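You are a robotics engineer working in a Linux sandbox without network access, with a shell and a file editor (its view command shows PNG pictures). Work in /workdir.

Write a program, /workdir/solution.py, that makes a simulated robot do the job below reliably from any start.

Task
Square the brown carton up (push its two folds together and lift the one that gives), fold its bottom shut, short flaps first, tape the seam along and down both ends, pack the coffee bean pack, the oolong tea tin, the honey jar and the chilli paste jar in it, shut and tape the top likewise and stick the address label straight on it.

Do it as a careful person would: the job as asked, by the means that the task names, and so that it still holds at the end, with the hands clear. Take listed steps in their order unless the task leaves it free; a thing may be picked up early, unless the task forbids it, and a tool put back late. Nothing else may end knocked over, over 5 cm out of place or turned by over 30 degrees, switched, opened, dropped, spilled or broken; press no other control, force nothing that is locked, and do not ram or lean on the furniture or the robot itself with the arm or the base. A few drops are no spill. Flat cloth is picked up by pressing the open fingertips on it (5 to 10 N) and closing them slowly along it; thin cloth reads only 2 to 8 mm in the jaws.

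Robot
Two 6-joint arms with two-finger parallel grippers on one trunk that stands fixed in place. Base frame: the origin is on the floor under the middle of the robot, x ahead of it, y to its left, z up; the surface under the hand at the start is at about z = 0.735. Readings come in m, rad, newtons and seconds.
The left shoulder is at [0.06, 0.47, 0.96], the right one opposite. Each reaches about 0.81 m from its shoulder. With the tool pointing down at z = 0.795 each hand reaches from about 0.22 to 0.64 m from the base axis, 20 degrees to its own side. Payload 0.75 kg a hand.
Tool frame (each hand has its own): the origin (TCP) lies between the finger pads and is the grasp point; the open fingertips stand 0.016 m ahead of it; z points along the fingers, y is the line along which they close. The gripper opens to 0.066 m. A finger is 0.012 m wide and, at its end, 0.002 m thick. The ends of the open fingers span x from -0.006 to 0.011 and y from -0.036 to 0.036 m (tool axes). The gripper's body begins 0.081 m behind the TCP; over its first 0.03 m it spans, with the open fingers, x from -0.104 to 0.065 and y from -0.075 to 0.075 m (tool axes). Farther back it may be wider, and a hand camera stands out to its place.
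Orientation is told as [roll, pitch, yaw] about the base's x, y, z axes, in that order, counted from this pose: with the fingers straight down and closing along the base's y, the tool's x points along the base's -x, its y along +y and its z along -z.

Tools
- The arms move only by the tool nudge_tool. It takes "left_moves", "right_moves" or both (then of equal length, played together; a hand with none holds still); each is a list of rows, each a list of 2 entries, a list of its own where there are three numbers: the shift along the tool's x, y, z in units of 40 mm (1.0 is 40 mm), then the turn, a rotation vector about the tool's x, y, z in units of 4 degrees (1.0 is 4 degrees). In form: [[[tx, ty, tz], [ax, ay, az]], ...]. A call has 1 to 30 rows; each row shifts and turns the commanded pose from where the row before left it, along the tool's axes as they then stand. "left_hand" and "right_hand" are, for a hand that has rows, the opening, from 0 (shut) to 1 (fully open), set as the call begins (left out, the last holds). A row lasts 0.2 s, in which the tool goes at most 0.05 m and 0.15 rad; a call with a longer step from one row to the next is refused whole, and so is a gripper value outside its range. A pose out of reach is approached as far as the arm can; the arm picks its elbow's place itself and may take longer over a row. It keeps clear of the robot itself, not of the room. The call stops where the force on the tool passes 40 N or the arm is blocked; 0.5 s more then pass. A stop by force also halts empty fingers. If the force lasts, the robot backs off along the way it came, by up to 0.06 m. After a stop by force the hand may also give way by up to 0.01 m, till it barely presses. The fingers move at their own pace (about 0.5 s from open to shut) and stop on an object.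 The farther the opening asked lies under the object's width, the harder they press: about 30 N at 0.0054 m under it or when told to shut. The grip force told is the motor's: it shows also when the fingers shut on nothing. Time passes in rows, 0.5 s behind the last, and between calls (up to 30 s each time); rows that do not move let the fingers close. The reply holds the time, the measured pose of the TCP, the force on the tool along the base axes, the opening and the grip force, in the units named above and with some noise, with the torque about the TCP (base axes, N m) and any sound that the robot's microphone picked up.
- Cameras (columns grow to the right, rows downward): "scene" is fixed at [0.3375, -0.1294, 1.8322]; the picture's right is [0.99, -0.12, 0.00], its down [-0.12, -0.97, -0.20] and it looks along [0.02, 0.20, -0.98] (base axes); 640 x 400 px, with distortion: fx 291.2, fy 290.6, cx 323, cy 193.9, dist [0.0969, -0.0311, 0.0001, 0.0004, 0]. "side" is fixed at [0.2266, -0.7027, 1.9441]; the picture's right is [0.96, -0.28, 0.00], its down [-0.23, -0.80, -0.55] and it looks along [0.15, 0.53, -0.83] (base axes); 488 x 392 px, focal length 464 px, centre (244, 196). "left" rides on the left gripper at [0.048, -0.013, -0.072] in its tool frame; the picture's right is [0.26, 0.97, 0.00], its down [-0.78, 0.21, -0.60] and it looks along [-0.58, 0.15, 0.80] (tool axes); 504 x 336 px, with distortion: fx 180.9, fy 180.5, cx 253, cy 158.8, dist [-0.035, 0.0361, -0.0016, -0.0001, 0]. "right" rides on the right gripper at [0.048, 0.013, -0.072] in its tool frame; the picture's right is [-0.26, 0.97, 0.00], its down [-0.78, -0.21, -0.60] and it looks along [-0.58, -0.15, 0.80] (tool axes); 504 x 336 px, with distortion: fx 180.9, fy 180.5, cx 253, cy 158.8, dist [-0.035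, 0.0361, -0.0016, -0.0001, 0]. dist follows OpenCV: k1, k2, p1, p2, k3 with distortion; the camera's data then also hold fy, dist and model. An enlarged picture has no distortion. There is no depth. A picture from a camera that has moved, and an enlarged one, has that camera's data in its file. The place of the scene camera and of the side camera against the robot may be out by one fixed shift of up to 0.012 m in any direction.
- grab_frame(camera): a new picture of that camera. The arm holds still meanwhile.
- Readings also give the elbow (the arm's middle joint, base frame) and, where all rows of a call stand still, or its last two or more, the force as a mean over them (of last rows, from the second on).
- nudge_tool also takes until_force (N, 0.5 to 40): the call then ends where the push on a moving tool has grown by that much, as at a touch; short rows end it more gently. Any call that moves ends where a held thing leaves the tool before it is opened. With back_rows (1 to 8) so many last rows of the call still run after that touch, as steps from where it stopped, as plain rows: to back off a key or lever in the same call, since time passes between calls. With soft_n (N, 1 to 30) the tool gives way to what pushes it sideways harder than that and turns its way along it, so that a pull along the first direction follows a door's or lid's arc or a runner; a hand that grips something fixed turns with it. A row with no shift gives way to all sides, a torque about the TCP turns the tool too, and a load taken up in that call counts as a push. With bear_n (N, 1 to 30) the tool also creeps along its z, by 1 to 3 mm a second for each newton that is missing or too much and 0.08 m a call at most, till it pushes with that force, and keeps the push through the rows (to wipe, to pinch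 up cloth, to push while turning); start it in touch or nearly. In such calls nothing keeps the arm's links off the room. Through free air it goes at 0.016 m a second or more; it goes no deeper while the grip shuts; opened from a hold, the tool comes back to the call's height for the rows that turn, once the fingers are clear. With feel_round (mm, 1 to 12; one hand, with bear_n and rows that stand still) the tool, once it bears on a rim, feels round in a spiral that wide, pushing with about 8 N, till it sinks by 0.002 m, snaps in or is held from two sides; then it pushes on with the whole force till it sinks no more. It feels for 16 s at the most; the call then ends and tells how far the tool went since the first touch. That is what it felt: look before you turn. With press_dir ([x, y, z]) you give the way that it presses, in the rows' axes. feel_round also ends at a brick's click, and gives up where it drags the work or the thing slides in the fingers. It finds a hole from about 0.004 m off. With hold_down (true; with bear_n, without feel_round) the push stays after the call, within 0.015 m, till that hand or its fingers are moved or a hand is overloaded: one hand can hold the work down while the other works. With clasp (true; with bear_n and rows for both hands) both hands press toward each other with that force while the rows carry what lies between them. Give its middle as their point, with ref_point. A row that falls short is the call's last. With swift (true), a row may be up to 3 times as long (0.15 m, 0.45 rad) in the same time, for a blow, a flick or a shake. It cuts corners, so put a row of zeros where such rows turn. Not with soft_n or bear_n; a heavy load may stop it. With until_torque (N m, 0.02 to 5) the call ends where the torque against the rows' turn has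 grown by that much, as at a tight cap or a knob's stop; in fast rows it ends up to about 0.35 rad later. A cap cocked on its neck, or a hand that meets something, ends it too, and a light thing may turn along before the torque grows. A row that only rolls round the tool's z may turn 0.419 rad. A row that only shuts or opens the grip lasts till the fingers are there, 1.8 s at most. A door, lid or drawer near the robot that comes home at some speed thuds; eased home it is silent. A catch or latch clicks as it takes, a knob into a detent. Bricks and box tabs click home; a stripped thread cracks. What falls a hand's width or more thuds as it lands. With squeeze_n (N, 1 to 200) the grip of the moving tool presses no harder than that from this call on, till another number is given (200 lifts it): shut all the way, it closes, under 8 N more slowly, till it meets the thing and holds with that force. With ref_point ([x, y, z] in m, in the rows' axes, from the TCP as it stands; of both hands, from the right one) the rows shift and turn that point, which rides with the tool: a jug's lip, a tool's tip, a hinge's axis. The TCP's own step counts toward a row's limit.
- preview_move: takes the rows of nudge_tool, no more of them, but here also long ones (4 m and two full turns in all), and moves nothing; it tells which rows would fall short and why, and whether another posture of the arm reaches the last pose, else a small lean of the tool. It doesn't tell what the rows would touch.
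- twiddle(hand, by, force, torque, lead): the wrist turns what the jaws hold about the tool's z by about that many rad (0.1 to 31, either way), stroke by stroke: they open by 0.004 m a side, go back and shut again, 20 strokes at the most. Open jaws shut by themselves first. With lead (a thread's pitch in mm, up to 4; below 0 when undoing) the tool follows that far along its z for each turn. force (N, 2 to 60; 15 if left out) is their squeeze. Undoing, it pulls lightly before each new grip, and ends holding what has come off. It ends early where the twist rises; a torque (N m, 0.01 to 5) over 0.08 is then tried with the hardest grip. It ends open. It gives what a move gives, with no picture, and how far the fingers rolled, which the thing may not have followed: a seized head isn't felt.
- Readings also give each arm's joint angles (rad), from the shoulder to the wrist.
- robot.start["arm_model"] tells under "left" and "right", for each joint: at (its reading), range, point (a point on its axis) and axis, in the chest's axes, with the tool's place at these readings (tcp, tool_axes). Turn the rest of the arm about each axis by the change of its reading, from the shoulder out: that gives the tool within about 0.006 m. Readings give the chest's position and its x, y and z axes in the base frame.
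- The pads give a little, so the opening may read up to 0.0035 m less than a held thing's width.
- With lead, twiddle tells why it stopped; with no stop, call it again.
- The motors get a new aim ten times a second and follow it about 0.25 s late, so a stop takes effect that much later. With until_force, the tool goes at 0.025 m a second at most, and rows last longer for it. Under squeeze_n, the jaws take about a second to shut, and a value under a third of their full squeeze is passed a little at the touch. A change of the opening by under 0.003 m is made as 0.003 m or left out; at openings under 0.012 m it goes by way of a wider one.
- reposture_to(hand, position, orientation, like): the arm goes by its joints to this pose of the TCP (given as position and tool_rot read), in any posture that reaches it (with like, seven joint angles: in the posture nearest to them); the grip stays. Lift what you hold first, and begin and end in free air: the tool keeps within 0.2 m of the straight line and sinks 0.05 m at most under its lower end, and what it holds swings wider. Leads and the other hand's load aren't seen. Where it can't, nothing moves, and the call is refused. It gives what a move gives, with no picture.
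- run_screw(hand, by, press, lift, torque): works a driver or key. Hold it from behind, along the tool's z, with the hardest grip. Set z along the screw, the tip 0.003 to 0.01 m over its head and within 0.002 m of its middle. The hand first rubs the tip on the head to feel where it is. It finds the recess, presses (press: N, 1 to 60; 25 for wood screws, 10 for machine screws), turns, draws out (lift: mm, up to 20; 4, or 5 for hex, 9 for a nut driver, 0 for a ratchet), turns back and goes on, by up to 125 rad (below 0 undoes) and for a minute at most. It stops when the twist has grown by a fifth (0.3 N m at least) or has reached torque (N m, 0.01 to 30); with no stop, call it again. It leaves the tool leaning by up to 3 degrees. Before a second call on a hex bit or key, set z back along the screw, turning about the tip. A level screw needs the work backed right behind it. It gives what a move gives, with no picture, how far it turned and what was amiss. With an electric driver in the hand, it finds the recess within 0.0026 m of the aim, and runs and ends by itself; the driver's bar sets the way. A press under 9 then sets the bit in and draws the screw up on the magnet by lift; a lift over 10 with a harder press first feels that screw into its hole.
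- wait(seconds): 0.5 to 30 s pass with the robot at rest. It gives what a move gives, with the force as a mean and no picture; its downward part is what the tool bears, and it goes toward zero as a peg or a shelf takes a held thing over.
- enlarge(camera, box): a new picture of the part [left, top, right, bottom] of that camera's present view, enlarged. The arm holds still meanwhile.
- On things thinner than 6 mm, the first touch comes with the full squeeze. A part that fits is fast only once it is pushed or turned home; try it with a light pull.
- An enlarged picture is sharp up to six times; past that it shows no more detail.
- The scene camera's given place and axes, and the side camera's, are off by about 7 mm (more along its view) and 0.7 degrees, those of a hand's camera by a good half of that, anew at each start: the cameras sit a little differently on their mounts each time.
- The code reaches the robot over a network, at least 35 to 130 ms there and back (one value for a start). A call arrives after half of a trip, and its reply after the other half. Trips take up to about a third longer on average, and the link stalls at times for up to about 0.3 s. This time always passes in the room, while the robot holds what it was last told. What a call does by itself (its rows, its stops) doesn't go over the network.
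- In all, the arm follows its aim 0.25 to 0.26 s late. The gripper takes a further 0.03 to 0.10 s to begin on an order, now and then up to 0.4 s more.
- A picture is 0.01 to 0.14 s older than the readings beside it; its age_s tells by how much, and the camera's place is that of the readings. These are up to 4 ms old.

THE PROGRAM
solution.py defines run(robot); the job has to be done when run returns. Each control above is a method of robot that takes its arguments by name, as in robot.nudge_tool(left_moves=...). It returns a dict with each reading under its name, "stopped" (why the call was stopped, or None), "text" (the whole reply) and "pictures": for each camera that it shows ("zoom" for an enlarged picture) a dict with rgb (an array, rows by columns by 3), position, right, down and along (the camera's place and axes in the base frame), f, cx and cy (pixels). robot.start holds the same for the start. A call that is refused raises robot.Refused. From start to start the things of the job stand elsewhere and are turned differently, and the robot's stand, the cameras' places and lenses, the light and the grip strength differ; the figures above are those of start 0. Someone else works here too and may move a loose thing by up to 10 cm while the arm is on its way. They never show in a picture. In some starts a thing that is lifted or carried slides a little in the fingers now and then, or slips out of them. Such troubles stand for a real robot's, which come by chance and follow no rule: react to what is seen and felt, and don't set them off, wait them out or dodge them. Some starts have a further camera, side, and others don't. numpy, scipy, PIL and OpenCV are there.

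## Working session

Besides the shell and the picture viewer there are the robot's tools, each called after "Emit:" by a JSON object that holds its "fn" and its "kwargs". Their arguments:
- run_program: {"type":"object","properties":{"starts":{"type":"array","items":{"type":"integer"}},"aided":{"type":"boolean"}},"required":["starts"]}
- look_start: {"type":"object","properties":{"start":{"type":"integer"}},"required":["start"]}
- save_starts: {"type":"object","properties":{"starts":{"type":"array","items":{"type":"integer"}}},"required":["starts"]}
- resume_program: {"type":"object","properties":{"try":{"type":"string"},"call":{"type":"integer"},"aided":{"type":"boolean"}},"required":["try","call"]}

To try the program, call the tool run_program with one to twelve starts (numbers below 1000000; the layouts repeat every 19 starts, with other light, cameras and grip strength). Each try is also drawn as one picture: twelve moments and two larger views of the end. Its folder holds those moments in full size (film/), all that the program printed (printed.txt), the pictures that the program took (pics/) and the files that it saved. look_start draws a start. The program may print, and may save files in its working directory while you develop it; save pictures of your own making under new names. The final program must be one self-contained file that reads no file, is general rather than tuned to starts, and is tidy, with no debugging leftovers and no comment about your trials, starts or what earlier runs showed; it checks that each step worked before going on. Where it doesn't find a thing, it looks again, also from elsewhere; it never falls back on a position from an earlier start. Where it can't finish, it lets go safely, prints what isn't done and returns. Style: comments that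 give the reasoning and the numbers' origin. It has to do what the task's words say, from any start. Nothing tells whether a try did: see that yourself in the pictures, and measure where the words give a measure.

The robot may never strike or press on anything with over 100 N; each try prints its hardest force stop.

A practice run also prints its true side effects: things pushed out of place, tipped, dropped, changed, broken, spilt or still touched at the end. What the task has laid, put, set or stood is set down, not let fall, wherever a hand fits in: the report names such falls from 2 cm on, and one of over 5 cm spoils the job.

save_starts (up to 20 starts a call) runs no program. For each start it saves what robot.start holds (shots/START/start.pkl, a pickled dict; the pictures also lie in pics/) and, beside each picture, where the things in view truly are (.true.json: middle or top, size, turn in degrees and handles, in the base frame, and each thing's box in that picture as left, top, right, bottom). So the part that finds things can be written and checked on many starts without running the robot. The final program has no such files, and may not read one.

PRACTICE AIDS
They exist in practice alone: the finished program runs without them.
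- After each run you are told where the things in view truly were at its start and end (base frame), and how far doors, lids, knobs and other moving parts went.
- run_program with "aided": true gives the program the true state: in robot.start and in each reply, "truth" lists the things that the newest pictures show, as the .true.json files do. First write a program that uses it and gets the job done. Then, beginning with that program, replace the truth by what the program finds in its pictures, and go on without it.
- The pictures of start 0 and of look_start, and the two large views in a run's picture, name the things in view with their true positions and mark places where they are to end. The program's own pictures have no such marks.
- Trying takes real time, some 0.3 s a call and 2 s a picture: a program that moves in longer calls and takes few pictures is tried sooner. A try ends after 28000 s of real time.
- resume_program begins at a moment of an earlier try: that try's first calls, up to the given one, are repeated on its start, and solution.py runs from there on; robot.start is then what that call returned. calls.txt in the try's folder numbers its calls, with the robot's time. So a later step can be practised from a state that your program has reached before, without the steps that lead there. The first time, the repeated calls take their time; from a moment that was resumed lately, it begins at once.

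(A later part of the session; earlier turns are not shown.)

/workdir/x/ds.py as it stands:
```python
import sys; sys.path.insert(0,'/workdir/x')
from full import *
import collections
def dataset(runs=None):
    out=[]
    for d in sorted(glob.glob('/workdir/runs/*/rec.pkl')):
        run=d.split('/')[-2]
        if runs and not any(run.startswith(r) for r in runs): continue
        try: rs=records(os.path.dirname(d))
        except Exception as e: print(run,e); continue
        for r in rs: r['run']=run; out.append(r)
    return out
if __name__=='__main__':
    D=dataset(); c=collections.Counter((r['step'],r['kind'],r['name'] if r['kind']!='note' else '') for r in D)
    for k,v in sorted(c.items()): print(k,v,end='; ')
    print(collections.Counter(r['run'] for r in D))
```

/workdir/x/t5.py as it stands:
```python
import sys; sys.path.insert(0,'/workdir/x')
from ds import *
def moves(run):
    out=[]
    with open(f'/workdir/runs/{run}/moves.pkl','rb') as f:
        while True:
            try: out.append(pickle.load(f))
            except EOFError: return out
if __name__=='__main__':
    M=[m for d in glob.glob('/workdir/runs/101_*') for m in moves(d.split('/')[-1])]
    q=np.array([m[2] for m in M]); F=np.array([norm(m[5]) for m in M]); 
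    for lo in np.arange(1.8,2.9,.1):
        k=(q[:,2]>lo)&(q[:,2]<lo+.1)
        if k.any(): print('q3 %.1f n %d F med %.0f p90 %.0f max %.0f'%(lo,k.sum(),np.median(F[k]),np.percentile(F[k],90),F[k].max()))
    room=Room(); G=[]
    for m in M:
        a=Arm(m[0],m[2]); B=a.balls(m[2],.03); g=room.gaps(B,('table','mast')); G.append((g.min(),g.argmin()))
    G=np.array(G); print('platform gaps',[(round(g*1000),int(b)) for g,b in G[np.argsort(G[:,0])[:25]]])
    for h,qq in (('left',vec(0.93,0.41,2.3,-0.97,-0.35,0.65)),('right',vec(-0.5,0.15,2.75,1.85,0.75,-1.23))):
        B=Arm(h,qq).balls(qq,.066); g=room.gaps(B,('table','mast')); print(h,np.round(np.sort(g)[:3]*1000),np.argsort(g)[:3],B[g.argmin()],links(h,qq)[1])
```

View /workdir/runs/107_start78/film.png

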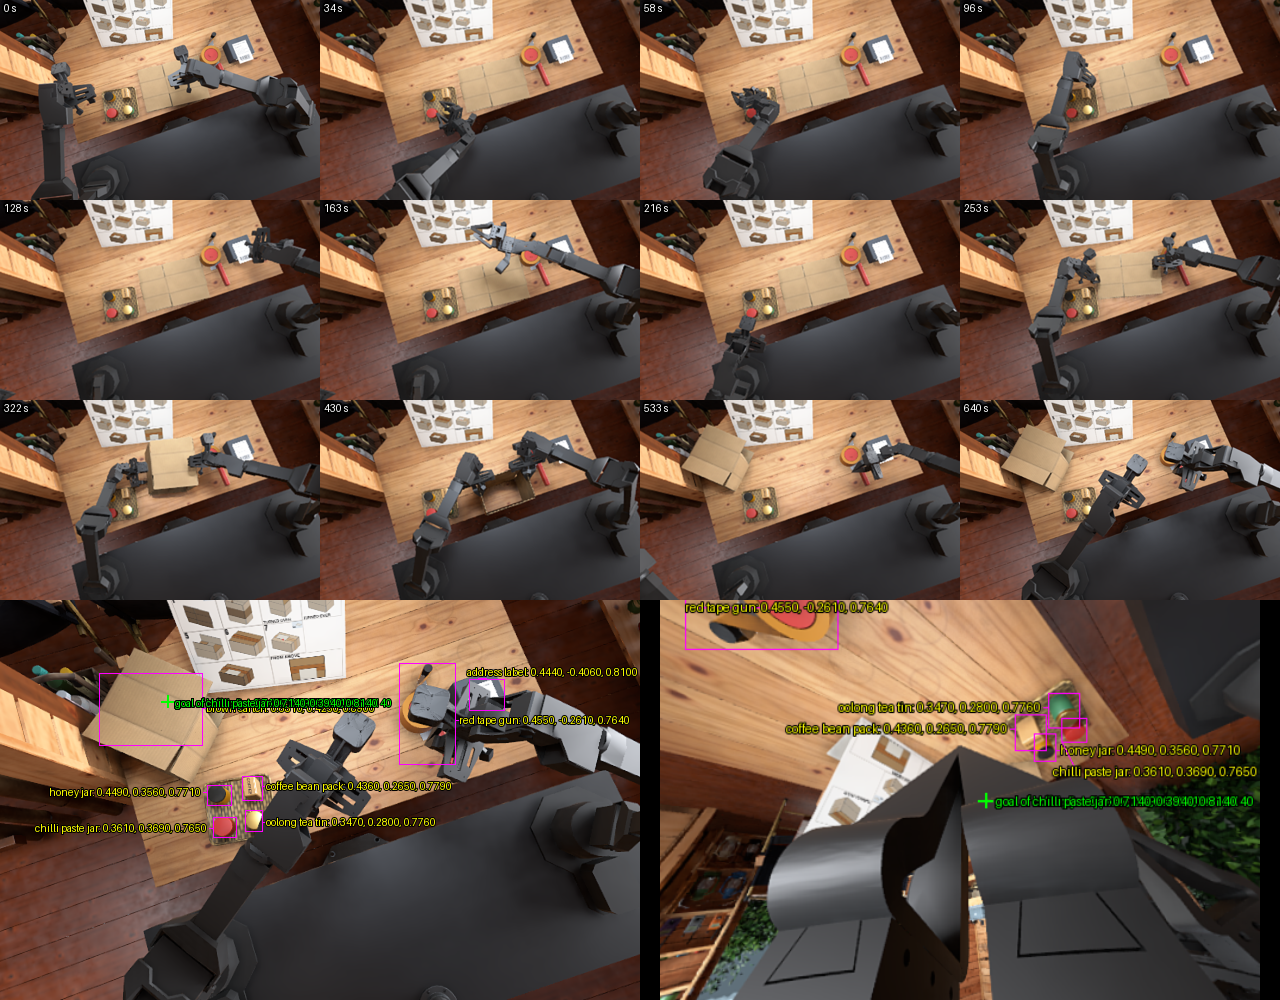

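```bash
cd /workdir; python3 x/mv.py 107_start78 266 289 | cut -c1-200; cat x/pics.py | head -30; ls runs/107_start78/pics | awk -F_ '$1>268 && $1<300' | grep png | tr '\n' ' '; free -m | head -2; cat /sys/fs/cgroup/memory.max /sys/fs/cgroup/memory.events 2>/dev/null
```

```text
266 r [ 0.379 -0.153  0.969] z [ 0.02  0.71 -0.7 ] e [ 0  0 -1] F [3 2 0] w 0.025
268 l [0.461 0.15  0.953] z [-0.05 -0.71 -0.7 ] e [-1  2 -1] F [ 5 -2 -1] w 0.025
269 l [0.461 0.15  0.953] z [-0.05 -0.71 -0.7 ] e [-2  2 -1] F [-4  2 -1] w 0.025
270 l [0.461 0.15  0.953] z [-0.05 -0.71 -0.7 ] e [0 0 0] F [-3  2  1] w 0.025
271 r [ 0.379 -0.153  0.969] z [ 0.02  0.71 -0.7 ] e [-1  0 -2] F [2 0 0] w 0.0
272 l [0.457 0.073 0.919] z [-0.05 -0.71 -0.7 ] e [ 2 -2  9] F [1 0 7] w 0.025
272 r [ 0.377 -0.089  0.919] z [ 0.02  0.71 -0.7 ] e [1 1 6] F [0 0 5] w 0.0
273 l [0.457 0.073 0.919] z [-0.05 -0.71 -0.7 ] e [ 2 -2  8] F [0 1 9] w 0.0025
275 l [0.456 0.067 0.928] z [ 0.43 -0.75 -0.51] e [ 3 -1 20] F [ 4 -2  5] w 0.0037
276 r [ 0.366 -0.168  0.969] z [ 0.02  0.71 -0.7 ] e [1 0 1] F [ 3  1 -1] w 0.0
280 l [0.457 0.073 0.919] z [-0.05 -0.71 -0.7 ] e [ 5  0 10] F [-3  3  6] w 0.0029
281 l [0.457 0.073 0.919] z [-0.05 -0.71 -0.7 ] e [ 5  0 10] F [-4  4  7] w 0.0207
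282 l [0.46  0.135 0.953] z [-0.05 -0.71 -0.7 ] e [ 0 -1 -2] F [ 5 -2 -3] w 0.0208
283 l [0.343 0.233 1.199] z [-0.05 -0.7  -0.72] e [ 1  0 -2] F [ 0  0 -4] w 0.0208
284 l [0.483 0.575 1.447] z [0.91 0.15 0.38] e [ 0 -3  3] F [3 1 1] w 0.0208
285 l [0.438 0.669 1.445] z [0.79 0.5  0.35] e [ 1 -1  2] F [4 2 3] w 0.0208
286 l [0.117 0.634 1.199] z [ 0.02  0.05 -1.  ] e [0 1 2] F [1 2 3] w 0.0208
287 l [0.144 0.709 1.119] z [ 0.02  0.05 -1.  ] e [3 1 2] F [1 0 2] w 0.0208
288 r [ 0.141 -0.702  1.121] z [ 0.02 -0.01 -1.  ] e [ 3  1 -1] F [-1  3 -3] w 0.0
import sys; sys.path.insert(0,'/workdir/x')
from ds import *
def sheet(items,cols=4,w=380,out='/workdir/v/m.png'):
    "items: (label, rgb)"
    tiles=[]
    for lab,im in items:
        im=np.ascontiguousarray(np.uint8(np.clip(im,0,255))); h=int(w*im.shape[0]/im.shape[1]); im=cv2.resize(im,(w,h),interpolation=cv2.INTER_AREA)
        cv2.putText(im,lab,(3,13),0,.42,(0,0,0),3); cv2.putText(im,lab,(3,13),0,.42,(255,255,0),1); tiles.append(im)
    H=max(t.shape[0] for t in tiles); rows=-(-len(tiles)//cols); S=np.zeros((H*rows,w*cols,3),np.uint8)
    for i,t in enumerate(tiles): S[i//cols*H:i//cols*H+t.shape[0],i%cols*w:i%cols*w+w]=t
    cv2.imwrite(out,S[...,::-1])
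def crop(v,centre,r):
    c=v.pixels(vec(*centre)); s=int(norm(v.pixels(vec(*centre)+X*r)-c)); x,y=int(c[0]),int(c[1])
    return v.rgb[max(y-s,0):y+s,max(x-s,0):x+s]
if __name__=='__main__':
    # pics.py cols w RUN_start:filter ... ; filter = python expr on kind,name,step,n
    items=[]
    for a in sys.argv[3:]:
        run,f=a.split(':',1)
        for r in records('/workdir/runs/'+run):
            if eval(f,dict(r)):
                v=unpack(r); rad=float(os.environ.get('R',0))
                items.append((f"{run[9:]} #{r['n']} {r['step']} {r['name']}",crop(v,(r['true'] or r['guess']).top[0],rad) if rad else v.rgb))
    sheet(items,int(sys.argv[1]),int(sys.argv[2]))
269_zoom.png 273_zoom.png 287_zoom.png 291_zoom.png 299_zoom.png                total        used        free      shared  buff/cache   available
Mem:            3984         410        3323          13         497        3573
```

```bash
cd /workdir; grep -h "forked\|right off" runs/107_start*/log.txt | sed 's/array//g; s/  */ /g; s/low \[[^]]*\]//' | cut -c1-150; echo; sed -n '/STEP smooth/,$p' runs/107_start89/log.txt | grep -v ^CK | sed 's/array//g; s/  */ /g' | cut -c1-170
```

```text
 > #228 forked: [0.399 0.02 0.912] yaw 1.2 tilt 0 skew 3 up [ 0 0 77 97]  [ 3 1 10] [1 2 5] [0.0025, 0.0]
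 > #231 right off: [0.401 0.02 0.913] yaw 0.8 tilt 0 skew 3 up [38 -1 88 92]  [ 0 -1 4] [0 0 1] [0.003, 0.0]
 > #588 forked: [0.398 0.017 0.838] yaw 2.0 tilt 0 skew -1 up [-2 -3 84 95]  [4 1 4] [0 1 1] [0.0025, 0.0]
 > #591 right off: [0.398 0.017 0.838] yaw 2.0 tilt 0 skew -2 up [38 -3 89 84]  [ 2 1 -1] [ 1 2 -2] [0.0032, 0.0]
 > #274 forked: [ 0.397 -0.011 0.912] yaw 0.2 tilt 0 skew 3 up [ 0 0 82 97]  [ 2 -2 9] [0 1 5] [0.0025, 0.0]
 > #277 right off: [ 0.41 -0.015 0.92 ] yaw 4.5 tilt 8 skew 3 up [32 -1 90 96]  [ 2 -2 20] [1 0 1] [0.0037, 0.0]
 > #271 forked: [0.397 0.099 0.912] yaw 0.4 tilt 0 skew 3 up [-1 0 79 90]  [3 2 3] [-2 1 6] [0.0026, 0.0]
 > #274 right off: [0.396 0.099 0.914] yaw 0.4 tilt 1 skew 2 up [37 -1 88 88]  [0 1 1] [-2 0 0] [0.0031, 0.0]
 > #635 forked: [0.394 0.106 0.838] yaw 3.1 tilt 0 skew -1 up [-2 -1 78 93]  [2 1 4] [-1 -2 3] [0.0023, 0.0]
 > #638 right off: [0.394 0.106 0.838] yaw 3.6 tilt 0 skew -0 up [36 -1 86 85]  [-2 0 -1] [-1 -1 1] [0.0029, 0.0]
 > #266 forked: [0.399 0.018 0.912] yaw 0.6 tilt 0 skew 1 up [ -1 -1 79 100]  [1 0 6] [1 1 4] [0.0026, 0.0]
 > #269 right off: [0.399 0.018 0.914] yaw 1.9 tilt 2 skew 3 up [36 -1 86 88]  [-2 -2 4] [2 0 2] [0.003, 0.0]
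 > #695 forked: [0.396 0.042 0.838] yaw 1.8 tilt 0 skew -1 up [-2 -2 84 95]  [2 1 3] [-1 0 1] [0.0026, 0.0]
 > #698 right off: [0.397 0.041 0.838] yaw 1.3 tilt 0 skew -1 up [38 -2 90 85]  [ 1 -2 -1] [0 1 2] [0.0037, 0.0]
 > #247 forked: [0.399 0.042 0.912] yaw -0.6 tilt 0 skew 3 up [ 0 0 78 93]  [1 1 5] [0 2 5] [0.0026, 0.0]
 > #250 right off: [0.398 0.041 0.913] yaw -0.9 tilt 1 skew 3 up [38 0 88 88]  [-1 -1 1] [0 2 0] [0.0029, 0.0]
 > #643 forked: [0.395 0.086 0.838] yaw -0.5 tilt 0 skew -1 up [-2 -2 87 93]  [ 2 -3 2] [2 1 5] [0.0026, 0.0]
 > #646 right off: [0.395 0.087 0.838] yaw -0.5 tilt 0 skew -1 up [38 -2 91 84]  [-1 -2 -2] [-1 0 1] [0.0042, 0.0]
 > #227 forked: [ 0.396 -0.015 0.912] yaw -0.4 tilt 0 skew 3 up [-1 -1 83 96]  [ 0 -1 5] [0 3 4] [0.0023, 0.0]
 > #230 right off: [ 0.398 -0.015 0.914] yaw -0.4 tilt 1 skew 3 up [38 -1 88 88]  [ 0 -1 3] [0 1 0] [0.0027, 0.0]
 > #606 forked: [0.413 0.015 0.838] yaw -2.9 tilt 0 skew -2 up [ 0 0 82 96]  [4 0 6] [-2 0 1] [0.0021, 0.0]
 > #609 right off: [0.412 0.015 0.838] yaw -2.8 tilt 0 skew -1 up [36 0 87 84]  [ 1 -1 0] [0 1 0] [0.0027, 0.0]
 > #242 forked: [0.398 0.037 0.912] yaw 1.3 tilt 0 skew 3 up [ 0 0 82 95]  [ 0 -2 5] [-2 1 4] [0.0027, 0.0]
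 > #245 right off: [0.398 0.038 0.913] yaw 1.3 tilt 1 skew 1 up [33 -1 90 87]  [-2 0 1] [-2 3 1] [0.0049, 0.0]
 > #624 forked: [0.403 0.085 0.838] yaw 1.1 tilt 0 skew -1 up [-1 0 83 98]  [3 2 4] [1 2 1] [0.0025, 0.0]
 > #627 right off: [0.403 0.085 0.838] yaw 0.9 tilt 0 skew -1 up [37 0 88 84]  [1 1 0] [ 2 0 -4] [0.0034, 0.0]
 > #238 forked: [0.397 0.107 0.912] yaw 1.2 tilt 0 skew 2 up [ 0 1 76 93]  [4 2 5] [-1 1 5] [0.0026, 0.0]
 > #241 right off: [0.398 0.106 0.914] yaw 0.9 tilt 1 skew 2 up [34 0 86 88]  [ 3 -2 2] [1 1 2] [0.0035, 0.0]
 > #613 forked: [0.395 0.108 0.838] yaw 1.8 tilt 0 skew 0 up [-1 -3 75 91]  [1 1 5] [2 2 5] [0.0026, 0.0]
 > #616 right off: [0.394 0.107 0.838] yaw 1.8 tilt 0 skew 1 up [36 -3 86 87]  [-3 -2 0] [ 1 0 -1] [0.0032, 0.0]
 > #250 forked: [0.399 0.023 0.912] yaw 0.6 tilt 0 skew 3 up [ 0 0 80 102]  [2 1 8] [0 4 6] [0.0026, 0.0]
 > #253 right off: [0.404 0.02 0.915] yaw 1.6 tilt 2 skew 3 up [37 -1 89 88]  [ 0 -1 6] [0 1 1] [0.0034, 0.0]
 > #616 forked: [0.399 0.015 0.838] yaw 1.2 tilt 0 skew -1 up [-2 -3 83 96]  [3 1 4] [-2 1 1] [0.0026, 0.0]
 > #619 right off: [0.398 0.015 0.839] yaw 0.9 tilt 0 skew -1 up [38 -3 89 85]  [ 1 0 -1] [ 1 2 -1] [0.0032, 0.0]
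 > #264 forked: [0.4 0.051 0.912] yaw -0.6 tilt 0 skew 0 up [ 0 1 79 92]  [3 0 7] [-1 -1 5] [0.0025, 0.0]
 > #267 right off: [0.401 0.05 0.913] yaw 0.4 tilt 1 skew 2 up [34 1 85 88]  [ 0 -3 2] [-1 -1 1] [0.0034, 0.0]
 > #647 forked: [0.397 0.085 0.838] yaw 1.2 tilt 0 skew -0 up [-2 -3 78 92]  [1 0 6] [1 2 5] [0.0025, 0.0]
 > #650 right off: [0.396 0.086 0.838] yaw 1.6 tilt 0 skew 0 up [34 -3 86 86]  [-3 0 1] [ 0 -1 1] [0.0034, 0.0]
 > #261 forked: [0.398 0.013 0.912] yaw 1.0 tilt 0 skew 3 up [ 0 -1 79 100]  [ 4 -1 9] [1 1 2] [0.0027, 0.0]
 > #264 right off: [0.398 0.013 0.913] yaw 1.0 tilt 0 skew 2 up [36 -2 90 88]  [-1 -1 3] [ 0 0 -2] [0.004, 0.0]
 > #638 forked: [0.392 0.043 0.838] yaw -1.4 tilt 0 skew -1 up [-2 -1 78 92]  [4 1 6] [2 1 4] [0.0025, 0.0]
 > #641 right off: [0.391 0.042 0.838] yaw -0.9 tilt 0 skew -1 up [34 -1 86 84]  [0 0 1] [-1 -1 1] [0.0034, 0.0]

STEP smooth
 CHOICE smooth the label 1.0 (-1, -1)
 LOOK still carton 0.23 0.24 6 0.1
#856 t=1528.3 l [0.372 0.129 0.885] e[7 2 9] r[-0.9 -0.6 1.6] F[-0.6 0.3 -0.4] w0.0 18.8 q[ 0.64 0.29 1.86 0.65 0.75 -1.32]
#856 t=1528.3 r [0.373 0.089 0.885] e[ -5 -6 -21] r[-2.3 0.1 2.6] F[ 0.1 0.3 -0.3] w0.0 18.4 q[ 1. 0.86 0.94 0.28 0.96 -0.74]
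 !! ['smooth_label', 'begin', 'settle'] ['stopped in row 2 (right hand): the arm was blocked (hand on the other arm); the commanded pose is now the measured one']
#857 t=1530.2 l [0.399 0.177 0.915] e[-15 -51 -14] r[-2.7 -2.6 1.6] F[-1.2 1.2 -0.1] w0.0 18.8 q[ 0.64 0.28 1.86 0.68 0.72 -1.36]
#857 t=1530.2 r [0.4 0.041 0.915] e[-28 46 -46] r[-1.4 -0.7 2.2] F[-1.9 -3.1 0. ] w0.0 0.0 q[ 1. 0.86 0.92 0.28 0.95 -0.74]
 !! ['attempt', 'smooth_label', 'play'] ['stopped in row 7 (right hand): the force on the tool passed its limit at 40 N (the readings are from after the stop) (hand on th
 !! MISHAP smooth a hand has met something
 > #858 mishap: [0.404 0.108 0.838] yaw 0.4 tilt 0 skew 1 up [90 90 90 90] low [90 90 90 90] [0 0 0] [0 0 0] [0.0, 0.0]
#860 t=1533.4 r [0.373 0.089 0.885] e[ -4 2 -14] r[-0. 1.2 0. ] F[-2.7 -3.2 -0.6] w0.0 0.0 q[ 1. 0.86 0.94 0.31 0.93 -0.7 ]
 !! ['attempt', 'recover', 'let_go'] ['stopped in row 3 (right hand): the arm was blocked (hand on the other arm); the commanded pose is now the measured one']
 CHOICE park 1.0 0.8
 CHOICE park 1.0 0.8
 CARTON #865 WIDE [0.24] [0.404 0.11 0.838] yaw 0.2 tilt 0 skew -1 up [90 90 90 90] low [90 90 90 90] no truth
 CHOICE smooth the label 1.0 (1, 1)
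 LOOK still carton 0.22 0.24 1 0.3
 CARTON #876 [0.13] [0.394 0.135 0.838] yaw -6.9 tilt 0 skew -1 up [90 90 90 90] low [90 90 90 90] !! err [ -7 -64 0 -2 0 0 0 0]
 CHOICE park 1.0 0.8
 CHOICE park 1.0 0.8
 CARTON #879 WIDE [0.21] [0.402 0.199 0.838] yaw -6.5 tilt 0 skew 0 up [90 90 90 90] low [90 90 90 90] no truth
 LABEL 4018 [ 0. -3. 0.] 0.4
 > #880 end: ? [-10 2 -11] [ 3 3 17] [0.0, 0.0]
DONE
```

```bash
cd /workdir; R=0.2 python3 x/pics.py 3 500 "107_start78:273<=n<=278" "107_start90:249<=n<=253" 2>&1 | tail -3
```

```text
(no output)
```

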